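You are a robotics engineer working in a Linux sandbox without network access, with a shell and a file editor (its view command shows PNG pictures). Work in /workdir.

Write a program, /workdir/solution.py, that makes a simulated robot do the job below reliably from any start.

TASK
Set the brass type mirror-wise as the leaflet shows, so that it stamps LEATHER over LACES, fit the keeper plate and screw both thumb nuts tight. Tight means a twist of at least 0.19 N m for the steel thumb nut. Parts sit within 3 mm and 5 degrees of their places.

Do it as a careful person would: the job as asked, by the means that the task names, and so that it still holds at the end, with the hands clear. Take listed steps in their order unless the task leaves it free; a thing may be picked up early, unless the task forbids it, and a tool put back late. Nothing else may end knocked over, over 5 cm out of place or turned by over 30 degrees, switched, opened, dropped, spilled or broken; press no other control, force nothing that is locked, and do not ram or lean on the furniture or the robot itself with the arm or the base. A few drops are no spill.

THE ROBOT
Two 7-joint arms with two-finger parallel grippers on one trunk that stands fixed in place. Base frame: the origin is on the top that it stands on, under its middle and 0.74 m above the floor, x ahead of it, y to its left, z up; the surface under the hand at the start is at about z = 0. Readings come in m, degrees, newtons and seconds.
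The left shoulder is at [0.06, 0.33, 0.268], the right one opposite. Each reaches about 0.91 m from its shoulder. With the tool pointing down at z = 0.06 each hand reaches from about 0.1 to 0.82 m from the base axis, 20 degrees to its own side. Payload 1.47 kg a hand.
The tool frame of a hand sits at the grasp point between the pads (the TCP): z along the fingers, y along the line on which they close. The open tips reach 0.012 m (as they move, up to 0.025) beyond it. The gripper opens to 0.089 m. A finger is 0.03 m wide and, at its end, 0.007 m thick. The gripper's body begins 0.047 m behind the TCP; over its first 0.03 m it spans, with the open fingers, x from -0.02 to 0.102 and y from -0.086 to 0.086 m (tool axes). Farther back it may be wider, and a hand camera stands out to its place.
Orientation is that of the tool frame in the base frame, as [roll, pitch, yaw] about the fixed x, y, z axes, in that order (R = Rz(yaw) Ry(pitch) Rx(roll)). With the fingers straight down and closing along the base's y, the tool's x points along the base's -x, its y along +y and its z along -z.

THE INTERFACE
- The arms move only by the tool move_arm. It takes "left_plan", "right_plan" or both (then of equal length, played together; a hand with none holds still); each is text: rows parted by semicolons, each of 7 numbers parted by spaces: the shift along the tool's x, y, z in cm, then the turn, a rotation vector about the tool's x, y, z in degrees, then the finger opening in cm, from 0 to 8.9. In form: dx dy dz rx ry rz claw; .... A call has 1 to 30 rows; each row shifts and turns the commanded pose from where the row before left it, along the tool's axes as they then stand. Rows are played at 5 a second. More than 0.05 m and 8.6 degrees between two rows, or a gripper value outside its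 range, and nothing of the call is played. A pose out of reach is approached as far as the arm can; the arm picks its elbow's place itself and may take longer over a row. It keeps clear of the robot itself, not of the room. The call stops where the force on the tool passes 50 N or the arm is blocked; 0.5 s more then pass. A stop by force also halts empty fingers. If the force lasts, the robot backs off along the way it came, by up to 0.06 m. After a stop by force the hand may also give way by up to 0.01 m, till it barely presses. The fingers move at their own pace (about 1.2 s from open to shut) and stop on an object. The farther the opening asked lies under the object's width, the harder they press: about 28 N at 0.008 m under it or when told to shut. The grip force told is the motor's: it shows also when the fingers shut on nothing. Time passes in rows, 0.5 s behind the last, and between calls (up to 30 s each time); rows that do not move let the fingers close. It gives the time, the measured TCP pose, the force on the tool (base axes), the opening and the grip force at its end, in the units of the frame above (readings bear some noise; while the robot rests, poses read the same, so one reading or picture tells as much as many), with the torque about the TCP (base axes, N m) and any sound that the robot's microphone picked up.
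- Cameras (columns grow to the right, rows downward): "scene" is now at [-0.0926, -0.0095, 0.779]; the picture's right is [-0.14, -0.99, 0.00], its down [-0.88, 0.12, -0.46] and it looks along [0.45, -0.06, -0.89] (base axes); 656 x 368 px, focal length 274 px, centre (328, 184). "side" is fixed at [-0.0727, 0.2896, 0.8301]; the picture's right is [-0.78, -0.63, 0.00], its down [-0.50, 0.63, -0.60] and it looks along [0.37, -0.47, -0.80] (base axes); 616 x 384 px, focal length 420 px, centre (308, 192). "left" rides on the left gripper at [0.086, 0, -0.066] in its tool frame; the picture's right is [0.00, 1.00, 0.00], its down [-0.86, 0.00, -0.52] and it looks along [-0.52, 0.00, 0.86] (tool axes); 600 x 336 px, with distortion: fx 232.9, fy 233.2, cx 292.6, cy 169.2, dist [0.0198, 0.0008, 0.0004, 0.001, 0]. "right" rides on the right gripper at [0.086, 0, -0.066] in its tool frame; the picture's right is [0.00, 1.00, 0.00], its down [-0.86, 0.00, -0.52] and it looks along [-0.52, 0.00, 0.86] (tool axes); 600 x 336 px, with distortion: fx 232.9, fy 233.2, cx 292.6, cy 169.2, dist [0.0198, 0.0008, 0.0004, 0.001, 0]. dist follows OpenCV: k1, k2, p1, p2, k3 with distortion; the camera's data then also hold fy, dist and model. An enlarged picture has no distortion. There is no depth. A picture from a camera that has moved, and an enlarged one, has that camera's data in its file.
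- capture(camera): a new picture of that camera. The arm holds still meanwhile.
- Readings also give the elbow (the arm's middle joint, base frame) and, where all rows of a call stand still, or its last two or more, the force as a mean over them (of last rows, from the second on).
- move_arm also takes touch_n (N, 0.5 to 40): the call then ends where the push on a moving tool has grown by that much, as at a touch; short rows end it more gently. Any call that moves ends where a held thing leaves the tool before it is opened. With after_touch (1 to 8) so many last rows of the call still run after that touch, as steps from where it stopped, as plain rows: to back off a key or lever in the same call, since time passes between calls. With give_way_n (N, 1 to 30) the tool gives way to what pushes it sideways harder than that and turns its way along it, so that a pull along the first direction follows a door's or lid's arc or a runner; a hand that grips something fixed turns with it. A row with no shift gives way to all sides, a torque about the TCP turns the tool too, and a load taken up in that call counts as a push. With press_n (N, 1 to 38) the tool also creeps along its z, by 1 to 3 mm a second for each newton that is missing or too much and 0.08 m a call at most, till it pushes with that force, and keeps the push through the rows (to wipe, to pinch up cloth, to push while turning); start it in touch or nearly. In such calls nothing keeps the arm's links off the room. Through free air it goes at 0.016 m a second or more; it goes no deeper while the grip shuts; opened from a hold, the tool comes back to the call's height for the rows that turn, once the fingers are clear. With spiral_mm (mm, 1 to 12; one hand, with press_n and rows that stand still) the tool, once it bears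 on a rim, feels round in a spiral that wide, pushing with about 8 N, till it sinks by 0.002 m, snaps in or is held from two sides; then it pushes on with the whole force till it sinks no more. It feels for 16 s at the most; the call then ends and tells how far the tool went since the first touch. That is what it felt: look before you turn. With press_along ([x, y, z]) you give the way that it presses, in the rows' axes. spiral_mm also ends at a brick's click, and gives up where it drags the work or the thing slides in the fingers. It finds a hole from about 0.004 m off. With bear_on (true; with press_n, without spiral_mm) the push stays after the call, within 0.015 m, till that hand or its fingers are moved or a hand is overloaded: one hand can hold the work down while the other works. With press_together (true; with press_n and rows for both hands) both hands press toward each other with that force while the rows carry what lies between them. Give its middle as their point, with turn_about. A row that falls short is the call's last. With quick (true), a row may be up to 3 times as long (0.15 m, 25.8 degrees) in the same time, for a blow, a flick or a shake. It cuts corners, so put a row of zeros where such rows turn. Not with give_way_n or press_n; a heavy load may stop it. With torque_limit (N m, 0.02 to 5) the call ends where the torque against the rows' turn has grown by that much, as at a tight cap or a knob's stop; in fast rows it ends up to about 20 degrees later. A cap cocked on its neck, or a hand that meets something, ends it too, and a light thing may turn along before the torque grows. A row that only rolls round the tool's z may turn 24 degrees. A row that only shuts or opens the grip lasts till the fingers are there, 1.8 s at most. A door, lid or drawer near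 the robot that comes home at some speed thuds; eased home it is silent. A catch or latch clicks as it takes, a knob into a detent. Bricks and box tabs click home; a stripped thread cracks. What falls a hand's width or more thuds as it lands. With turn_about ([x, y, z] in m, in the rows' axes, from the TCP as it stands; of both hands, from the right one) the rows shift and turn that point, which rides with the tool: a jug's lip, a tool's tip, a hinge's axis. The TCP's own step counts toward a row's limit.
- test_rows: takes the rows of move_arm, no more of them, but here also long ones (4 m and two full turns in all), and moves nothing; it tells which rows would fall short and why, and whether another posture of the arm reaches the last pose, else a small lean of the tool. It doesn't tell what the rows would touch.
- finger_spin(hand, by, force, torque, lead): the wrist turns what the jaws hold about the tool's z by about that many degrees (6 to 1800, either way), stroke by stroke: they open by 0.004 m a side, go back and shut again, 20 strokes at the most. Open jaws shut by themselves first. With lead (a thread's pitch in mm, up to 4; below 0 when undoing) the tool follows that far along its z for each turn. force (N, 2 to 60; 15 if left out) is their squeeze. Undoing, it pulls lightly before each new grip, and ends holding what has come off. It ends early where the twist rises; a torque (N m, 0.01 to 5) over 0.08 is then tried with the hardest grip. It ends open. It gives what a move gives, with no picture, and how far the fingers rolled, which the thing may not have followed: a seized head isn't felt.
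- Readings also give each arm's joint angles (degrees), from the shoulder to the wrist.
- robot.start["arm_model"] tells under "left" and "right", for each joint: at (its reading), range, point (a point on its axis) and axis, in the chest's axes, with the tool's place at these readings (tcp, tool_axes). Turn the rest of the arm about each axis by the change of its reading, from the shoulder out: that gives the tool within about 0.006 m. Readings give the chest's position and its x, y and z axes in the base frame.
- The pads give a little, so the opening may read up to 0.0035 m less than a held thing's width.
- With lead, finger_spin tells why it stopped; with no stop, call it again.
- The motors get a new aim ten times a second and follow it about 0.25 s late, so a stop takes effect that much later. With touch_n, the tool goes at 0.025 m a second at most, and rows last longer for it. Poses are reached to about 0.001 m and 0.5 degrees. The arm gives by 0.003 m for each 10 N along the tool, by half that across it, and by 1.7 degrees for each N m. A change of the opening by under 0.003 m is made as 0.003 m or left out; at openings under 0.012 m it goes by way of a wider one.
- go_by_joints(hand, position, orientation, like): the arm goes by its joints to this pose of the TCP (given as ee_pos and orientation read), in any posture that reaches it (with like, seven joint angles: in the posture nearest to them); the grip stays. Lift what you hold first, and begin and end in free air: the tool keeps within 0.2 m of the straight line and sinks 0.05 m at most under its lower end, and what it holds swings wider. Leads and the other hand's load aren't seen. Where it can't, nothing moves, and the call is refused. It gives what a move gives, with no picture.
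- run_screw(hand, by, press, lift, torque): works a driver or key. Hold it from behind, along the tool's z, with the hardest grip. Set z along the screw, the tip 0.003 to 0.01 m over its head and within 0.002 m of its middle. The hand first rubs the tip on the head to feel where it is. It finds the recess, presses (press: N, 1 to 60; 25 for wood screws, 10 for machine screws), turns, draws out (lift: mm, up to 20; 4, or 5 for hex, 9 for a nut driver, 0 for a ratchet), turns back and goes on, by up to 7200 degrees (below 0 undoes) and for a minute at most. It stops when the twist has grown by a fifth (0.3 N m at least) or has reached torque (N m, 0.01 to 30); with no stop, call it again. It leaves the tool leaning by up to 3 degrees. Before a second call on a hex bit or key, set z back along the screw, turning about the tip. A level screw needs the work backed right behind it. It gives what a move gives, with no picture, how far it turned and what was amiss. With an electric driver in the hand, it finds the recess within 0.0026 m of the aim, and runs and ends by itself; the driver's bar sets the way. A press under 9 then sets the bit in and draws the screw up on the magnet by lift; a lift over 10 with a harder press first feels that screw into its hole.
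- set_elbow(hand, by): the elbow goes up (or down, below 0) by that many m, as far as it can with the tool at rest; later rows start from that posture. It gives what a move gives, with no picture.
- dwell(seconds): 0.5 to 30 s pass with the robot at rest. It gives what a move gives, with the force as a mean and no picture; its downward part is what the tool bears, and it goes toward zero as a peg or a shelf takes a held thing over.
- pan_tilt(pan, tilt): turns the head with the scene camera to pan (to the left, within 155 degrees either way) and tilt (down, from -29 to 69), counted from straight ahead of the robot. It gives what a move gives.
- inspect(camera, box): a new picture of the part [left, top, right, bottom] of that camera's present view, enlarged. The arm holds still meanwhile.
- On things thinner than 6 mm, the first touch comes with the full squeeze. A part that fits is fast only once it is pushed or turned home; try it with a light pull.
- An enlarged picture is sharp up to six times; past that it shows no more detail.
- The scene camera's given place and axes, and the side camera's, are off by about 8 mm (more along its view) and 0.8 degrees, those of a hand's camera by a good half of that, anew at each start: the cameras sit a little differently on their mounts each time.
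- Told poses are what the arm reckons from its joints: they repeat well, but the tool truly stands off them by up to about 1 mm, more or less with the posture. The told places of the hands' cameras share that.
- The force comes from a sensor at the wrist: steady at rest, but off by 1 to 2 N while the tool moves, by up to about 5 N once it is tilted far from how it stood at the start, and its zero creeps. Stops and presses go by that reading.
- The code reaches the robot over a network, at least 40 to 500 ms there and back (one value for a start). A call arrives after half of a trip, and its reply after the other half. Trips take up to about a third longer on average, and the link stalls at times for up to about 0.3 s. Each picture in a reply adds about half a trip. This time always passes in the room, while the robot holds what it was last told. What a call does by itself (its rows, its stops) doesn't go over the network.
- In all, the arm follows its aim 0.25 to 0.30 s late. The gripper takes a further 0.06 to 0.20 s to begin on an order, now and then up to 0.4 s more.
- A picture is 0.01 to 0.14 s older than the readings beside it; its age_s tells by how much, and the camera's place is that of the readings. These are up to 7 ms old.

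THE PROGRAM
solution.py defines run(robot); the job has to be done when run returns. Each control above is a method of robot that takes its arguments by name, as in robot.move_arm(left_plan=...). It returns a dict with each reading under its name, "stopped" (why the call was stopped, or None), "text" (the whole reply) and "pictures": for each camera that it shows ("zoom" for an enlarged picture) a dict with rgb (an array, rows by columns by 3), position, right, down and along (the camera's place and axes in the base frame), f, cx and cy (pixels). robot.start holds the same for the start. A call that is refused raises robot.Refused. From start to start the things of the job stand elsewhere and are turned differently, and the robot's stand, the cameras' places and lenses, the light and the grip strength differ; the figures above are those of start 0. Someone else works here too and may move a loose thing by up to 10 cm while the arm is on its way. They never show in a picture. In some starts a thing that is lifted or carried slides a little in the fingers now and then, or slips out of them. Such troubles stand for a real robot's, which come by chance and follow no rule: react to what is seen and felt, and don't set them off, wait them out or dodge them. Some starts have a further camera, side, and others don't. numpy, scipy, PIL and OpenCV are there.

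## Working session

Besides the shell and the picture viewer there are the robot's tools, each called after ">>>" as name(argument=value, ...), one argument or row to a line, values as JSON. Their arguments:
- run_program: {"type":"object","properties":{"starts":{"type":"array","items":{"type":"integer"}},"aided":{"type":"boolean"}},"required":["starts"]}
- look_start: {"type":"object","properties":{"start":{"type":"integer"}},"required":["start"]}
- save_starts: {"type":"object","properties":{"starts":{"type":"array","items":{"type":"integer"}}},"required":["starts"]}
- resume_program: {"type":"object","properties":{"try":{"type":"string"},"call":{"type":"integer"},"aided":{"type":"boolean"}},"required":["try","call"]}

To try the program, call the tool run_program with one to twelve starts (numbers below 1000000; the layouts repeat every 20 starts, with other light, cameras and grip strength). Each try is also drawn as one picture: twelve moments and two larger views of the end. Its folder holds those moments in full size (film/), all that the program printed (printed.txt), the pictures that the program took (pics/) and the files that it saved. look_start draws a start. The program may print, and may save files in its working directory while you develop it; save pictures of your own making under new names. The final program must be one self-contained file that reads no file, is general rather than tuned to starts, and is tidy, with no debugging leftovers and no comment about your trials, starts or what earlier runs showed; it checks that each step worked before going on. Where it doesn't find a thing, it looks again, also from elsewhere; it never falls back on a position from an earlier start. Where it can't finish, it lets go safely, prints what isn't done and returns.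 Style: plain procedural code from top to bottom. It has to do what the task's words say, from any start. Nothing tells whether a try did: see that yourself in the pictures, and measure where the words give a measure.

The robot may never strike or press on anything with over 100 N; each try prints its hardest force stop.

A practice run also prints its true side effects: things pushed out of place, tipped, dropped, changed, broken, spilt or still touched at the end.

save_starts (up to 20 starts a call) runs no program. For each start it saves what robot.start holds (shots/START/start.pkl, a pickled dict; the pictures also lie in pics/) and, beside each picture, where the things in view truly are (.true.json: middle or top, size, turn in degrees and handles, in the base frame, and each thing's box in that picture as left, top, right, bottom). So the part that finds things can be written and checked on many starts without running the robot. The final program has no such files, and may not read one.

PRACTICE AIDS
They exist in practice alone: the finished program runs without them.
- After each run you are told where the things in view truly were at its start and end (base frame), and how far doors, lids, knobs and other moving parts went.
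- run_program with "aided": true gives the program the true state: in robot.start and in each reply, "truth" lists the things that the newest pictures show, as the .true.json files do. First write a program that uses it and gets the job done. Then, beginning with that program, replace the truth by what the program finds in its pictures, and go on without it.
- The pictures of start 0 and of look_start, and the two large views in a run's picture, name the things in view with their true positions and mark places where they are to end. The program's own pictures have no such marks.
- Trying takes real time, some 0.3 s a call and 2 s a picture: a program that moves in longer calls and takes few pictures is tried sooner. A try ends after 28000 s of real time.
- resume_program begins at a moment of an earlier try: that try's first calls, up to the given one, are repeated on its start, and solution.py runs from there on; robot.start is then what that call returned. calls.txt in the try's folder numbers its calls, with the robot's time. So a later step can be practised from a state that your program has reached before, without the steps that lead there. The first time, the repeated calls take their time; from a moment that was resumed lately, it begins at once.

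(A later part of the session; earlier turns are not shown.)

```bash
cd /workdir && cat src/5_vision.py src/6_setup.py
```

```text
# ---------------------------------------------------------------- seeing

def camera_pose(picture):
    result = pose(picture["position"])
    axes = np.column_stack([picture["right"], picture["down"], picture["along"]])
    result[:3, :3] = Rotation.from_matrix(axes).as_matrix()
    return result


def make_view(picture, correction):
    """An enlarged picture with its camera's corrected pose."""
    rgb = picture["rgb"].astype(np.float32)
    return Record(pose=camera_pose(picture) @ correction, focal=picture["f"],
                  centre=np.array([picture["cx"], picture["cy"]]), rgb=cv2.GaussianBlur(rgb, (0, 0), 0.8),
                  screens=boxes(), tool=None, hand=None)


def project(view, points):
    local = (points - view.pose[:3, 3]) @ view.pose[:3, :3]
    return local[..., :2] / np.maximum(local[..., 2:], 1e-3) * view.focal + view.centre


def sample(image, pixels):
    pixels = pixels.astype(np.float32)
    return cv2.remap(image, pixels[..., 0], pixels[..., 1], cv2.INTER_LINEAR, borderMode=cv2.BORDER_REPLICATE)


def in_picture(view, pixels, margin=2):
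    height, width = view.rgb.shape[:2]
    return ((pixels >= margin) & (pixels < [width - 1 - margin, height - 1 - margin])).all(axis=-1)


def enlarge(job, camera, at, correction, target, span):
    """A view of a target that shows a given span across, from a camera that stands at a pose."""
    lens = job.lenses[camera]
    size = np.array(lens["rgb"].shape[1::-1])
    local = apply(inverse(at), target)
    middle = local[:2] / local[2] * lens["f"] + [lens["cx"], lens["cy"]]
    half = size / 2 * np.clip(span * lens["f"] / local[2] / size[0], 1 / 6, 0.98)
    middle = np.clip(middle, half, size - half)
    box = [int(round(value)) for value in (*(middle - half), *(middle + half))]
    return make_view(job.robot.inspect(camera=camera, box=box)["pictures"]["zoom"], correction)


def hand_view(job, hand, target, span):
    arm = job.arms[hand]
    view = enlarge(job, hand, arm.aim @ arm.mount @ arm.correction, arm.correction, target, span)
    view.hand, view.tool = hand, view.pose @ inverse(arm.mount @ arm.correction)
    view.screens = placed(view.tool, finger_solid(job.reading[hand + "_grip_width"]))
    return view


def scene_view(job, target, span):
    return enlarge(job, "scene", job.head @ job.head_correction, job.head_correction, target, span)


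def from_above(view, grid):
    """A view's colours at a grid of points, and which of those points it shows."""
    pixels = project(view, grid)
    shrink = np.linalg.norm(pixels[1, 1] - pixels[0, 0]) / 2 ** 0.5
    image = cv2.GaussianBlur(view.rgb, (0, 0), 0.4 * shrink) if shrink > 1.5 else view.rgb
    return sample(image, pixels), in_picture(view, pixels)


def ground_grid(middle, reach, cell, height):
    x, y = (middle[k] + cell * np.arange(-round(reach[k] / cell), round(reach[k] / cell) + 1) for k in (0, 1))
    return np.stack([*np.meshgrid(x, y), np.full((len(y), len(x)), height)], axis=-1)


def edge_field(colours):
    """The edges of an image as two channels: their strength times cosine and sine of twice their angle."""
    logs = np.log(colours + 25)
    dx, dy = cv2.Sobel(logs, -1, 1, 0, scale=1 / 8), cv2.Sobel(logs, -1, 0, 1, scale=1 / 8)
    field = np.stack([(dy ** 2 - dx ** 2).mean(axis=2), (-2 * dx * dy).mean(axis=2)], axis=-1)
    return cv2.GaussianBlur(field / (np.linalg.norm(field, axis=2, keepdims=True) + 0.05 ** 2), (0, 0), 0.8)


def on_ground(points, eye, height):
    """Where points appear on a level plane, seen from the eye."""
    return eye[:2] + (points[:, :2] - eye[:2]) * (height - eye[2]) / (points[:, 2:] - eye[2])


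def seen_edges(model, core, frame, eye):
    if core is None:
        return model
    return model[~hidden(model[:, :3], apply(inverse(frame), eye), core, 0.3 * MM)]


def match(views, model, core, guesses, reach, cell, tint=None):
    """Slides each guessed pose over the ground and scores how well the views show the model's edges there.

    The guesses share their x and y. A tint gives, for a view and the colours on a grid, how much each
    point looks like the thing, and for a pose the polygons that should look so and those that shouldn't.
    Returns for each guess a map of scores, and the grid of shifts that belongs to the maps.
    """
    middle = guesses[0][:3, 3]
    height = np.mean([guess[2, 3] for guess in guesses])
    pad = int((np.linalg.norm(model[:, :3], axis=1).max() * 1.3 + 0.006) / cell)
    grid = ground_grid(middle, np.round(np.divide(reach, cell)) * cell + pad * cell, cell, height)
    scores = [0] * len(guesses)
    for view in views:
        eye = view.pose[:3, 3]
        colours, shown = from_above(view, grid)
        shown &= ~hidden(grid.reshape(-1, 3), eye, view.screens, -2 * MM).reshape(shown.shape)
        looks = np.zeros(shown.shape) if tint is None else tint[0](view, colours)
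        field = (np.dstack([edge_field(colours), looks]) * shown[..., None]).astype(np.float32)
        for k, guess in enumerate(guesses):
            part = seen_edges(model, core, guess, eye)
            spots = on_ground(apply(guess, part[:, :3]), eye, height)
            ahead = on_ground(apply(guess, part[:, :3] + part[:, 3:6] * MM), eye, height) - spots
            angle = 2 * np.arctan2(ahead[:, 1], ahead[:, 0])
            weight = np.minimum(np.linalg.norm(ahead, axis=1) / MM, 1)
            column, row = np.clip(np.round((spots - middle[:2]) / cell).astype(int) + pad, 0, 2 * pad).T
            stamp = np.zeros((2 * pad + 1, 2 * pad + 1, 3), np.float32)
            np.add.at(stamp, (row, column), np.column_stack([np.cos(angle), np.sin(angle), 0 * angle])
                      * (weight / weight.sum())[:, None])
            if tint is not None:
                stamp[..., 2] = tint[1](guess, eye, lambda p: (on_ground(p, eye, height) - middle[:2]) / cell + pad,
                                        stamp.shape[:2])
            scores[k] = scores[k] + cv2.matchTemplate(field, stamp, cv2.TM_CCORR) / len(views)
    return scores, (grid[pad:-pad, pad:-pad] - middle) * [1, 1, 0]


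def best_matches(views, model, core, guesses, reach, cell, tint=None, taken=()):
    """Each guess at its best shift that keeps it off the places taken, as (score, pose), the best first."""
    scores, shifts = match(views, model, core, guesses, reach, cell, tint)
    found = []
    for score, guess in zip(scores, guesses):
        for place in taken:
            score[np.linalg.norm(guess[:3, 3] + shifts - place, axis=-1) < 9.5 * MM] = -1
        found.append((float(score.max()), pose(shifts.reshape(-1, 3)[score.argmax()]) @ guess))
    return sorted(found, key=RATING, reverse=True)


def find_edges(view, frame, part, reach):
    """Looks across each projected edge for the picture's edge. Returns its pixels, normals and what was found."""
    points = apply(frame, part[:, :3])
    pixels = project(view, points)
    along = unit(project(view, points + part[:, 3:6] @ frame[:3, :3].T * 0.1 * MM) - pixels)
    across = along[:, ::-1] * [1, -1]
    reach = max(2.0, reach * view.focal / np.median((points - view.pose[:3, 3]) @ view.pose[:3, 2]))
    steps = np.linspace(-reach - 1, reach + 1, int(min(4 * reach, 120)) // 2 * 2 + 5)
    profile = sum(sample(view.rgb, (pixels + k * along)[:, None] + across[:, None] * steps[:, None])
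                  for k in (-1.5, 0, 1.5)) / 3
    slope = (profile[:, 2:] - profile[:, :-2]) / (steps[2] - steps[0])
    strength = np.where(part[:, 6:] == 0, np.sqrt((slope ** 2).mean(axis=2)), slope.mean(axis=2) * part[:, 6:])
    contrast = strength / (profile[:, 1:-1].mean(axis=2) + 25)
    left, mid, right = strength[:, :-2], strength[:, 1:-1], strength[:, 2:]
    worth = ((mid >= left) & (mid > right)) * np.minimum(contrast[:, 1:-1], 0.1) * (1.5 - (steps[2:-2] / reach) ** 2)
    pick = (np.arange(len(part)), worth.argmax(axis=1))
    offset = steps[2:-2][pick[1]] + (steps[1] - steps[0]) * np.clip(
        (left - right)[pick] / np.minimum(2 * (left - 2 * mid + right)[pick], -1e-6), -0.5, 0.5)
    found = (worth[pick] > 0) & (contrast[:, 1:-1][pick] > 0.018)
    return pixels + across * offset[:, None], across, found


def fit_edges(views, model, core, place, spread, reaches, screens=None):
    """Fits numbers, each near zero within its spread, so that place(numbers, view) puts the model on its edges.

    Returns the numbers and the share of the edges in sight that the pictures bear out.
    """
    numbers = np.zeros(len(spread))
    for reach in reaches:
        sightings, count = [], 0
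        for view in views:
            frame, eye = place(numbers, view), view.pose[:3, 3]
            part = seen_edges(model, core, frame, eye)
            points = apply(frame, part[:, :3])
            free = in_picture(view, project(view, points), 4) & ~hidden(points, eye, view.screens, -0.5 * MM)
            if screens is not None:
                free &= ~hidden(points, eye, screens, 0.7 * MM)
            if free.sum() > 2:
                pixels, across, found = find_edges(view, frame, part[free], reach)
                scale = np.median((points[free] - eye) @ view.pose[:3, 2]) / view.focal
                sightings.append((view, part[free][found], pixels[found], across[found] * scale))
                count += free.sum()
        if sum(len(sighting[1]) for sighting in sightings) < 10:
            return numbers, 0.0

        def misses(values):
            return np.concatenate([((project(v, apply(place(values, v), part[:, :3])) - pixels) * across).sum(axis=1)
                                   for v, part, pixels, across in sightings])

        miss = misses(numbers)
        slopes = np.column_stack([(misses(numbers + step) - miss) / 1e-3 for step in np.diag(spread) * 1e-3])
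        change = np.zeros(len(spread))
        for _ in range(6):
            weight = 1 / (1 + ((miss + slopes @ change) / (reach / 3)) ** 2) ** 2 / (reach / 1.5) ** 2
            change = -np.linalg.solve((slopes.T * weight) @ slopes + np.eye(len(spread)),
                                      (slopes.T * weight) @ miss + numbers / spread)
        numbers = numbers + change * spread
    return numbers, float((np.abs(miss + slopes @ change) < reach / 2).sum() / count)


def fit_pose(views, model, core, guess, spread, reaches, screens=None):
    """Refines a pose. The spread is in mm along and in degrees about the base's axes; reaches are in mm.

    Each of several views may be off by a little of its own.
    """
    def place(numbers, view=None):
        frame = moved_to(pose(rotvec=numbers[3:6]) @ guess, guess[:3, 3] + numbers[:3] * MM)
        for k, own in enumerate(numbers[6:].reshape(-1, 2)):
            if views[k] is view:
                frame[:3, 3] += view.pose[:3, :2] @ own * MM
        return frame

    spread = np.array([*spread, *[0.25] * 2 * len(views) * (len(views) > 1)], float)
    numbers, support = fit_edges(views, model, core, place, spread, np.array(reaches) * MM, screens)
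    return place(numbers), support


# ---------------------------------------------------------------- finding the work

def new_job(robot):
    """The record of all that is known."""
    job = Record(robot=robot, reading=robot.start, arms={}, things=[], places=type_places(), lost_at=None,
                 holder=None, holder_in_doubt=False, bench=None, leaflet=None,
                 head=None, head_correction=np.eye(4), lenses=robot.start["pictures"])
    for hand in HANDS:
        aim = tool_pose(robot.start, hand)
        job.arms[hand] = Record(aim=aim, opening=OPEN, parked=False, load=None, grip=None, holder=None, setbacks=[],
                                mount=inverse(aim) @ camera_pose(robot.start["pictures"][hand]), correction=np.eye(4))
    return job


def aim_head(job, target):
    way = np.subtract(target, job.lenses["scene"]["position"])
    job.robot.pan_tilt(pan=float(heading(way)), tilt=float(min(slant(unit(way)) - 90, 68)))
    job.head = camera_pose(job.robot.capture(camera="scene")["pictures"]["scene"])


def find_holder(job):
    """Finds the holder and its board with the head camera."""
    model = np.vstack([HOLDER_OUTLINE, HOLDER_SLOTS, HOLDER_HANDLE])
    for target in ((0.35, 0, HOLDER_TOP), (0.35, 0.2, HOLDER_TOP), (0.35, -0.2, HOLDER_TOP)):
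        aim_head(job, target)
        view = scene_view(job, target, 1.05)
        guesses = [pose(target, (0, 0, yaw)) for yaw in range(-30, 31, 2)]
        for _, guess in best_matches([view], model, None, guesses, (0.15, 0.2), 2 * MM)[:3]:
            holder, support = fit_pose([view], np.vstack([HOLDER_OUTLINE, BOARD_OUTLINE]), None, guess,
                                       (10, 10, 15, 1, 1, 2), (8, 8, 5, 3, 2))
            if support > 0.6:
                job.holder = job.bench = moved_to(level(holder), (*holder[:2, 3], HOLDER_TOP))
                return view, holder
    raise RuntimeError("the type holder is not in sight")


def correct_head(job, view, holder_seen):
    """Corrects the head camera's pose so that it shows the holder where it is known to be."""
    truer = job.holder @ inverse(holder_seen) @ view.pose
    job.head_correction = job.head_correction @ inverse(view.pose) @ truer
    view.pose = truer
    return job.holder


def find_leaflet(job):
    """Finds the foot of the leaflet, which stands behind the board and is in the hands' way."""
    for span in (0.9, 1.2):
        middle = apply(job.holder, (0.23, 0, -HOLDER_TOP))
        view = scene_view(job, middle, span)
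        guesses = [moved_to(job.holder, middle) @ turn(z=yaw) for yaw in range(-16, 17)]
        fits = [fit_pose([view], LEAFLET_FOOT, None, guess, (10, 10, 0.1, 0.1, 0.1, 2), (12, 8, 4, 2))
                for _, guess in best_matches([view], LEAFLET_FOOT, None, guesses, (0.07, 0.12), 2 * MM)[:3]]
        leaflet, support = max(fits, key=SUPPORT)
        if support > 0.6:
            job.leaflet = leaflet
            return
    raise RuntimeError("the leaflet is not in sight")


def fit_mount(views, holder):
    """The camera's correction and the holder's pose that explain views of it from all round, and their support."""
    model = np.vstack([HOLDER_OUTLINE, HOLDER_SLOTS, HOLDER_HANDLE])
    guesses = [holder @ turn(z=yaw) for yaw in range(-4, 5)]
    seen = []
    for view in views:
        _, guess = best_matches([view], model, None, guesses, (0.03, 0.03), 2 * MM)[0]
        seen.append(fit_pose([view], HOLDER_OUTLINE, None, guess, (10, 10, 12, 0.6, 0.6, 2), (10, 8, 5, 3, 2))[0])
    middle = np.array([*np.mean([frame[:2, 3] for frame in seen], axis=0), HOLDER_TOP])
    holder = pose(middle, (0, 0, np.median([heading(frame[:3, 0]) for frame in seen])))
    offset = np.mean([(middle - frame[:3, 3]) @ view.pose[:3, :3] for frame, view in zip(seen, views)], axis=0)

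    def split(numbers):
        return pose(offset + numbers[6:9] * MM, numbers[9:]), holder @ pose(numbers[:3] * MM, numbers[3:6])

    def place(numbers, view):
        correction, frame = split(numbers)
        return view.pose @ inverse(view.pose @ correction) @ frame

    spread = np.array([10, 10, 0.01, 0.1, 0.1, 2, 6, 6, 10, 1, 1, 1])
    numbers, support = fit_edges(views, HOLDER_OUTLINE, None, place, spread, np.array([6, 6, 4, 2, 1, 1]) * MM)
    return *split(numbers), support


def calibrate(job, hand):
    """Finds how the hand's camera truly sits, and the holder's pose. Tells whether that worked."""
    arm = job.arms[hand]
    bearing = heading(job.holder[:3, 3] - shoulder(hand))
    views = []
    for yaw in (40, 130, 220, 310):
        for tilt, centred, height in ((15, arm.mount[:3, 3], 0.175), (0, (0, 0, 0), 0.085)):
            attitude = tool_down((0, 0, 0), bearing + yaw * SIDE[hand], tilt)
            goal = moved_to(attitude, apply(job.holder, (0, 0, height)) - apply(attitude, centred))
            if not travel(job, hand, goal, OPEN):
                views.append(hand_view(job, hand, job.holder[:3, 3], 0.32))
    if len(views) < 6:
        return False
    correction, holder, support = fit_mount(views, job.holder)
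    if support > 0.7:
        arm.correction, arm.holder = arm.correction @ correction, holder
        job.holder = job.bench = level(holder)
    return support > 0.7


def set_up(job):
    for hand in HANDS:
        aside = tool_down((0.38, 0.4 * SIDE[hand], 0.22), 120 * SIDE[hand])
        if hop(job, hand, between(job.arms[hand].aim, aside, stride=0.2, swing=100)):
            raise RuntimeError(f"the {hand} hand cannot get out of the way")
    view, seen = find_holder(job)
    seen = correct_head(job, view, seen)
    find_leaflet(job)
    for hand in HANDS:
        if not (calibrate(job, hand) or calibrate(job, hand)):
            raise RuntimeError(f"the {hand} camera does not make out the holder")
    job.leaflet = job.holder @ inverse(seen) @ job.leaflet
    correct_head(job, view, seen)
```

```bash
cd /workdir && cat src/7_things.py src/8_stock.py
```

```text
# ---------------------------------------------------------------- telling the things apart

BLOCK_RESTS = ((turn(), 12.2 * MM, 180), (turn(x=180), 12.2 * MM, 180),  # attitude, height, yaws that differ
               (turn(y=90), 8 * MM, 360), (turn(x=100.6), 10.5 * MM, 360))
BLOCK_LEANS = [(attitude, -corners(placed(attitude, BLOCK_SOLID))[..., 2].min(), 360) for angle in range(15, 180, 15)
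               for attitude in (turn(x=angle), turn(y=angle), turn(x=90) @ turn(z=angle))]
RESTS = {"block": [((rest @ turn(z=half))[2, :3], height) for rest, height, _ in BLOCK_RESTS for half in (0, 180)],
         "nut": [(np.array([0, 0, 1]), 5 * MM)],
         "plate": [(np.array([0, 0, 1]), 2 * MM)]}  # the way that points up, and the height


def yellowness(colours):
    return np.log((np.minimum(1.15 * colours[..., 0], colours[..., 1]) + 8) / (colours[..., 2] + 8))


def brass_share(view, colours):
    """From 0 to 1: how much each colour looks like brass, which may also be burnt out to white."""
    plain = np.clip(np.percentile(yellowness(view.rgb[::8, ::8]), 55), -0.25, 0.25)
    return np.clip((yellowness(colours) - plain - 0.18) / 0.25, 0, 1)


def brass_tint(view, colours):
    glare = np.clip((colours[..., :2].min(axis=-1) - 225) / 20, 0, 1)
    return np.maximum(2 * brass_share(view, colours) - 1, 1.5 * glare - 1)


def paint(stamp, pixels, value):
    cv2.fillConvexPoly(stamp, cv2.convexHull(np.round(pixels * 16).astype(np.int32)), value, shift=4)


def block_stamp(frame, eye, to_pixels, shape):
    """Where a block at this pose shows brass; its dark face counts a little against."""
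    stamp = np.zeros(shape, np.float32)
    for points in corners(BLOCK_CORE):
        paint(stamp, to_pixels(apply(frame, points)), 1)
    if apply(inverse(frame), eye)[2] > BLOCK_HALF[2]:
        paint(stamp, to_pixels(apply(frame, np.array(BLOCK_PANEL) * MM)), -0.1)
    return stamp


def levels_near(job, spot, reach=0.025):
    """The heights of the level faces that a thing near this spot may rest on."""
    bearers = [thing for thing in job.things if thing.done or thing.kind == "plate"]
    frames, halves = joined([fixtures(job)] + [placed(thing.pose, HULLS[thing.kind]) for thing in bearers])
    local = np.einsum("oi,oij->oj", spot - frames[:, :3, 3], frames[:, :3, :3])
    beyond = (np.abs(local) - halves)[:, :2].max(axis=1)
    tops = frames[:, 2, 3] + halves[:, 2]
    floor = tops[beyond < -reach].max(initial=0)
    wide = halves[:, :2].min(axis=1) > 4.2 * MM
    return sorted({round(top, 3) for top in tops[(beyond < reach) & wide & (tops > floor - MM)]})


def distinct(matches, count):
    """The best matches, without those that lie close to a better one."""
    kept = []
    for _, frame in matches:
        steps = [inverse(known) @ frame for known in kept]
        if all(np.linalg.norm(step[:3, 3]) > 4 * MM or step[2, 2] < 0.97 or abs(step[0, 0]) < 0.93 for step in steps):
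            kept.append(frame)
            if len(kept) == count:
                break
    return kept


def shows_face(view, frame):
    """Tells whether a view shows the whole face of a block at this pose."""
    rim, eye = apply(frame, np.array(rectangle(-6, 6, -7, 7, 12.2)) * MM), view.pose[:3, 3]
    return (unit(apply(inverse(frame), eye))[2] > 0.4 and in_picture(view, project(view, rim)).all()
            and not hidden(rim, eye, view.screens, MM).any())


def read_letter(views, frame):
    """The letter on a block's face, the block's pose turned to suit it, and how alike they are."""
    cell, size, slack = 0.2 * MM, 76, 5
    steps = (np.arange(size + 2 * slack) - (size + 2 * slack - 1) / 2) * cell
    face = apply(frame, np.stack([*np.meshgrid(steps, steps), np.full((len(steps),) * 2, BLOCK_HALF[2])], axis=-1))
    images = [np.sqrt(from_above(view, face)[0].mean(axis=2)) for view in views if shows_face(view, frame)]
    best = (None, frame, 0.0)
    for letter, parts in LETTERS.items() if images else ():
        shape = np.zeros((size, size), np.uint8)
        cv2.fillPoly(shape, [np.round((part[:, :2] * MM / cell + (size - 1) / 2) * 16).astype(np.int32)
                             for part in parts], 255, cv2.LINE_AA, shift=4)
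        shape = cv2.GaussianBlur(shape.astype(np.float32), (0, 0), 0.8)[3:-3, 6:-6]
        for quarters in range(4):
            likeness = np.mean([cv2.matchTemplate(np.rot90(image, quarters).copy(), shape, cv2.TM_CCOEFF_NORMED).max()
                                for image in images])
            if likeness > best[2]:
                best = (letter, frame @ turn(z=90 * quarters), likeness)
    return best


def model_of(kind, letter=None):
    if kind == "block":
        return np.vstack([BLOCK_EDGES, edges(BLOCK_PANEL, 1.5)] + ([LETTER_EDGES[letter]] if letter else []))
    return NUT_EDGES if kind == "nut" else PLATE_EDGES


def brass_cover(views, frame):
    """How well a block at this pose covers the brass in the views."""
    grid = ground_grid(frame[:3, 3], (0.03, 0.03), 0.5 * MM, frame[2, 3])
    scores = []
    for view in views:
        eye = view.pose[:3, 3]
        stamp = block_stamp(frame, eye, lambda p: (on_ground(p, eye, frame[2, 3]) - grid[0, 0, :2]) / (0.5 * MM),
                            grid.shape[:2])
        scores.append((stamp * brass_tint(view, from_above(view, grid)[0])).sum() * (0.5 * MM) ** 2 / BRASS_AREA)
    return np.mean(scores)


def brass_near(job, view, spot, reach):
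    """The area of brass that a view shows around a spot, apart from the known things."""
    grid = ground_grid(spot, (reach + 0.012,) * 2, MM, spot[2])
    colours, shown = from_above(view, grid)
    known = joined([placed(job.bench, RESTS_SOLID)] + [thing_solid(t) for t in job.things if t.kind == "block"])
    beyond = view.pose[:3, 3] + 1.5 * (grid.reshape(-1, 3) - view.pose[:3, 3])
    free = ~hidden(beyond, view.pose[:3, 3], known, -MM).reshape(shown.shape)
    return (np.maximum(brass_tint(view, colours), 0) * shown * free).sum() * MM ** 2


def places_taken(job, spot):
    return [thing.pose[:3, 3] for thing in job.things
            if thing.kind != "plate" and np.linalg.norm(thing.pose[:3, 3] - spot) < 0.08]


def unclaimed(job, kind, matches):
    """The matches, the best first, without those that lie within a known thing or a fixture."""
    gaps = clearance([frame for _, frame in matches], CORES[kind], surroundings(job))
    return sorted((item for item, gap in zip(matches, gaps) if gap > -3.5 * MM), key=RATING, reverse=True)


def at_rest(job, kind, frame):
    """The pose freed of small errors in tilt and height, if it is close to one in which the thing lies level."""
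    for up, height in RESTS[kind]:
        world_up = frame[:3, :3] @ up
        for floor in levels_near(job, frame[:3, 3]):
            if slant(world_up) < 4 and abs(frame[2, 3] - floor - height) < 1.8 * MM:
                axis = unit(np.cross(world_up, [0, 0, 1]))
                return moved_to(pose(rotvec=axis * slant(world_up)) @ frame, (*frame[:2, 3], floor + height))
    return frame


def find_block(job, views, spot, reach, rests):
    """The block that the views show near a spot, lying in one of the given ways, or None."""
    model, screens, taken = model_of("block"), surroundings(job), places_taken(job, spot)
    tint = (brass_tint, lambda *where: block_stamp(*where) * MM ** 2 / BRASS_AREA / 2)
    matches = []
    for floor in levels_near(job, spot):
        for attitude, height, span in rests:
            guesses = [pose((*spot[:2], floor + height), (0, 0, yaw)) @ attitude for yaw in range(0, span, 10)]
            matches += best_matches(views, model, BLOCK_CORE, guesses, (reach, reach), MM, tint, taken)
    best, least = None, 0.8
    spread = (2, 2, 1, 2, 2, 5) if rests is BLOCK_RESTS else (2, 2, 2, 6, 6, 6)
    for guess in distinct(unclaimed(job, "block", matches), 7 if rests is BLOCK_RESTS else 14):
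        frame, support = fit_pose(views, model, BLOCK_CORE, guess, spread, (2, 1.5, 1, 0.8), screens)
        letter, turned, likeness = read_letter(views, frame)
        if likeness > 0.75:
            frame, support = fit_pose(views, model_of("block", letter), BLOCK_CORE, turned, (1, 1, 1, 2, 2, 3),
                                      (1.5, 1, 0.8), screens)
            letter, frame, likeness = read_letter(views, frame)
        score = support + brass_cover(views, frame) / 2
        if score > least and support > 0.5:
            best, least = Record(kind="block", pose=at_rest(job, "block", frame), done=False, score=score,
                                 letter=letter if likeness > 0.8 else None), score
    return best


def find_nut(job, views, spot, reach):
    """The nut that the views show near a spot, lying flat, leaning or on its rim, or None."""
    matches, taken = [], places_taken(job, spot)
    for floor in levels_near(job, spot):
        for tilts in ((0,), (18, 36), (54, 72, 90)):
            guesses = [pose((*spot[:2], floor + abs(turn(y=tilt)[2, :3]) @ (12.2, 0, 5) * MM), (0, 0, yaw))
                       @ turn(y=tilt) for tilt in tilts for yaw in range(0, 360 if tilt else 1, 15)]
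            matches += best_matches(views, NUT_EDGES, NUT_CORE, guesses, (reach, reach), MM, None, taken)
    fits = [fit_pose(views, NUT_EDGES, NUT_CORE, guess, (2, 2, 2, 6, 6, 6), (2, 2, 1.5, 1, 0.8), surroundings(job))
            for _, guess in unclaimed(job, "nut", matches)[:6]]
    frame, support = max(fits, key=SUPPORT, default=(None, 0))
    if support < 0.7:
        return None
    axis = frame[:3, 2] * np.sign(frame[2, 2])
    frame = pose(frame[:3, 3], (0, 0, heading(axis))) @ turn(y=slant(axis))
    return Record(kind="nut", pose=at_rest(job, "nut", frame), done=False, score=support, letter=None)


def blue_tint(_, colours):
    blueness = np.log((colours[..., 2] + 8) / (colours[..., 0] + 8))
    return np.clip((blueness - np.median(blueness) - 0.3) / 0.15, -1, 1)


def plate_stamp(frame, _, to_pixels, shape):
    stamp = np.zeros(shape, np.float32)
    for x0, x1, y, value in ((-30, 30, 102, 1), (7, 27, 57, 0), (-27, -7, 41, 0)):
        paint(stamp, to_pixels(apply(frame, np.array(rectangle(x0, x1, -y, y, 2)) * MM)), value)
    return stamp / stamp.sum() / 2


def find_plate(job, views, spot, reach):
    """The keeper plate that the views show near a spot, lying level or leaning, or None."""
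    screens = joined([thing_solid(thing) for thing in job.things])
    fits = []
    for height, rolls in ((0.022, (0,)), (0.04, (0,)), (0.033, (-38, -25, -12, 12, 25, 38)), (0.048, (-12, 0, 12))):
        guesses = [pose((*spot[:2], height), (0, 0, yaw)) @ turn(y=roll) for yaw in range(0, 360, 3) for roll in rolls]
        matches = best_matches(views, PLATE_EDGES, None, guesses, (reach, reach), 2 * MM, (blue_tint, plate_stamp))
        for frame in (guess @ turn(z=yaw) for _, guess in matches[:2] for yaw in (0, 180)):
            for reaches in ((6, 4, 3), (4, 3, 2, 1.5)):
                frame, support = fit_pose(views, PLATE_EDGES, None, frame, (5, 5, 8, 6, 6, 2), reaches, screens)
            fits.append((frame, support))
        frame = max(fits, key=SUPPORT)[0]  # the edges of its two faces are easily mixed up
        guesses = [frame @ pose((x * MM, 0, z * MM), (0, roll, 0))
                   for x, z in ((0, -2), (-2, -2), (2, -2), (-2, 0), (2, 0), (0, 2)) for roll in (-3, 0, 3)]
        fits += [fit_pose(views, PLATE_EDGES, None, guess, (3, 3, 3, 3, 3, 2), (2, 2, 1.5), screens)
                 for guess in guesses]
        frame, support = max(fits, key=SUPPORT)
        if support > 0.85:
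            break
    if support < 0.6:
        return None
    return Record(kind="plate", pose=at_rest(job, "plate", frame), done=False, score=support, letter=None)


def find_spots(job, view):
    """Places in a wide view that stand out and that no known thing explains, as (weight, place)."""
    cell = 1.5 * MM
    grid = apply(job.bench, ground_grid((0, 0), (0.28, 0.48), cell, -12 * MM))
    colours, shown = from_above(view, grid)
    eye = view.pose[:3, 3]
    known = np.zeros(shown.shape, np.uint8)
    solids = [placed(job.holder, HOLDER_SOLID), placed(job.bench, RESTS_SOLID), placed(job.leaflet, LEAFLET_SOLID),
              view.screens]
    solids += [placed(t.pose, PLATE_HULL) if t.kind == "plate" else thing_solid(t) for t in job.things]
    for points in corners(joined(solids)):
        if points[:, 2].max() < eye[2] - 0.02:
            flat = on_ground(apply(inverse(job.bench), points), apply(inverse(job.bench), eye), -12 * MM)
            paint(known, (flat - apply(inverse(job.bench), grid[0, 0])[:2]) / cell, 1)
    free = cv2.dilate(known | ~shown, np.ones((5, 5), np.uint8)) == 0
    field = edge_field(colours) * free[..., None]
    brass = cv2.erode(brass_share(view, colours), np.ones((3, 3), np.uint8)) * free

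    def around(image, radius):
        return cv2.GaussianBlur(image.astype(np.float32), (0, 0), radius / cell)

    knobbly = around(np.linalg.norm(field, axis=2), 8 * MM) - np.linalg.norm(around(field, 8 * MM), axis=2)
    weight = (knobbly + 0.3 * around(brass, 7 * MM)) * np.clip(2 - 8 * around(brass, 35 * MM), 0, 1)
    peaks = (weight >= cv2.dilate(weight, np.ones((15, 15), np.uint8))) & (weight > 0.03)
    return sorted(zip(weight[peaks], grid[peaks]), key=RATING, reverse=True)


# ---------------------------------------------------------------- keeping track of the things

def hand_cost(job, hand, tool, strain):
    """How unwelcome it is to bring this hand to a pose; more so where something went wrong near it before."""
    arm = job.arms[hand]
    setbacks = sum(2 if np.trace(past[:3, :3].T @ tool[:3, :3]) > 2.8 else 0.4
                   for past in arm.setbacks if np.hypot(*(past - tool)[:2, 3]) < 0.04)
    return (0.5 * (arm.parked and not job.arms[other(hand)].parked) + apart(arm.aim, tool)[1] / 360
            + 32 * max(0, strain - 0.75) ** 2 + setbacks)


def look_at(job, spot, standpoints, span, hands=HANDS):
    """Views of a spot from whichever hand suits; standpoints say where the spot is to lie in the tool's frame."""
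    options = []
    for hand in hands:
        for yaw, tilt, spread in ((y, t, s) for y in range(0, 360, 30) for t in (0, 20, -20, 40) for s in (1, 0.5)):
            goals = [tool_down(spot, yaw, tilt) @ pose(np.multiply(point, (-1, -spread, -1))) for point in standpoints]
            strain = max(strain_at(hand, goal) for goal in goals)
            if strain < 1:
                cost = max(hand_cost(job, hand, goal, strain) for goal in goals)
                options.append((cost + abs(tilt) / 25 + 1 / spread, hand, goals))
    tries = 0
    for _, hand, goals in sorted(options, key=RATING):
        if clearance(goals, hand_solid(OPEN), obstacles(job, hand)).min() > 0.015:
            if apart(job.arms[hand].aim, goals[-1])[0] < apart(job.arms[hand].aim, goals[0])[0]:
                goals.reverse()
            views = [hand_view(job, hand, spot, span) for goal in goals if not travel(job, hand, goal, OPEN)]
            tries += 1
            if len(views) > len(goals) / 2 or tries > 3:
                return views
    return []


def lacking(job):
    return [kind for kind, count in COUNTS.items()
            for _ in range(count - sum(thing.kind == kind for thing in job.things))]


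def identify(job, views, spot, reach):
    """The block or nut that the views show near a spot, or None."""
    found = find_block(job, views, spot, reach, BLOCK_RESTS)
    if found is None or found.score < 1:
        rivals = [found, find_nut(job, views, spot, reach)]
        if rivals[1] is None and max(brass_near(job, view, spot, reach) for view in views) > BRASS_AREA / 2:
            rivals.append(find_block(job, views, spot, reach, BLOCK_LEANS))
        found = max(filter(None, rivals), key=lambda thing: thing.score, default=None)
    return found


def examine(job, spot, reach=0.02, expected=None):
    """Looks closely at a spot, and enters and returns the block or nut that lies there, if one is lacking.

    A nut is taken to lie the same way round as the expected pose.
    """
    views = look_at(job, spot, CLOSE_LOOKS, 0.08 + 2 * reach)
    thing = identify(job, views, spot, reach) if views else None
    if thing is None or thing.kind not in lacking(job):
        return None
    if thing.kind == "nut" and expected is not None and thing.pose[:3, 2] @ expected[:3, 2] < -0.5:
        thing.pose = thing.pose @ turn(y=180)
    job.things.append(thing)
    return thing


def forget(job, thing):
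    job.things = [known for known in job.things if known is not thing]


def look_again(job, thing):
    """Replaces what is known of a thing by what is seen at its place now."""
    forget(job, thing)
    if thing.kind == "plate":
        examine_plate(job, thing.pose[:3, 3])
    else:
        examine(job, thing.pose[:3, 3], expected=thing.pose)


def examine_plate(job, spot):
    views = look_at(job, spot, WIDE_LOOKS, 0.42)
    plate = find_plate(job, views, spot, 0.12) if views else None
    if plate is not None:
        job.things.append(plate)
    return plate


def overviews(job, by_hand):
    """Wide views of the whole bench, one after another: from the head, or from the hands."""
    if by_hand:
        for x, y in ((-0.1, -0.3), (0.1, -0.3), (0.12, 0), (-0.13, 0), (0.1, 0.3), (-0.1, 0.3)):
            yield from look_at(job, apply(job.bench, (x, y, -0.02)), WIDE_LOOKS[:1], 0.5)
    else:
        for hand in HANDS:
            park(job, hand)
        yield from [scene_view(job, apply(job.bench, (0.02, y, -0.02)), 0.72) for y in (-0.2, 0.2)]


def plate_of(job):
    """The keeper plate; it is searched for if its place is not known."""
    for thing in job.things:
        if thing.kind == "plate":
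            return thing
    lost_at, job.lost_at = job.lost_at, None
    if lost_at is not None and examine_plate(job, np.array([*lost_at[:2], HOLDER_TOP])):
        return plate_of(job)
    middle = apply(job.bench, (-0.05, 0, 0))
    for by_hand in (False, True):
        for view in overviews(job, by_hand):
            glimpse = find_plate(job, [view], middle, 0.25)
            plate = glimpse and examine_plate(job, glimpse.pose[:3, 3])
            if plate:
                return plate
    raise RuntimeError("the keeper plate is not to be found")


def striking_spots(job, by_hand, least):
    """Places that stand out in wide views by a least weight, as (place, reach)."""
    visited = []
    for view in overviews(job, by_hand):
        spots = [spot for weight, spot in find_spots(job, view) if weight > least]
        count = len(lacking(job))
        for spot in sorted(spots[:count], key=lambda place: place[1]) + spots[count:]:
            known = [thing.pose[:3, 3] for thing in job.things] + visited
            if all(np.hypot(*(spot - place)[:2]) > 0.016 for place in known):
                visited.append(spot)
                yield spot, 0.02


def spots_on_work(job):
    """Places on the holder and on the plate, where wide views don't tell what lies there."""
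    for frame in (job.holder, plate_of(job).pose):
        yield from ((apply(frame, (0, y, 0.005)), 0.04) for y in (-0.075, 0, 0.075))


def likely_spots(job):
    """Places to look for what is lacking, as (place, reach), from the likely to the far-fetched."""
    lost_at, job.lost_at = job.lost_at, None
    if lost_at is not None:
        yield np.array([*lost_at[:2], 0.025]), 0.035
    for _ in range(2):
        yield from striking_spots(job, False, 0.33)
    if lost_at is not None:
        yield from spots_on_work(job)
    for by_hand, least in ((True, 0.33), (False, 0.14), (True, 0.2)):
        yield from striking_spots(job, by_hand, least)
    yield from spots_on_work(job)


def take_stock(job, *kinds):
    """Searches, ever more thoroughly, until all things of these kinds are known."""
    spots = likely_spots(job)
    while set(kinds) & set(lacking(job)):
        spot = next(spots, None)
        if spot is None:
            return
        examine(job, *spot)


def track_holder(job):
    """Looks whether the holder has been shifted; if so, all that is set in it has gone along."""
    views = look_at(job, job.holder[:3, 3], WIDE_LOOKS, 0.42)
    if not views:
        return
    job.holder_in_doubt = False
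    known = job.arms[views[0].hand].holder
    guesses = [known @ turn(z=yaw) for yaw in range(-40, 41, 2)]
    guess = best_matches(views, np.vstack([HOLDER_OUTLINE, HOLDER_HANDLE]), None, guesses, (0.11, 0.11), 2 * MM)[0][1]
    screens = joined([thing_solid(thing) for thing in job.things if not thing.done])
    fits = [fit_pose(views, HOLDER_OUTLINE, None, start, (3, 3, 0.01, 0.01, 0.01, 2), (4, 3, 2, 1.2), screens)
            for start in (known, guess)]
    seen, support = max(fits, key=SUPPORT)
    distance, angle = apart(known, seen)
    if support > 0.7 and (distance > MM or angle > 0.5):
        step = seen @ inverse(known)
        job.holder = step @ job.holder
        for arm in job.arms.values():
            arm.holder = step @ arm.holder
        for thing in job.things:
            thing.pose = step @ thing.pose if thing.done else thing.pose
```

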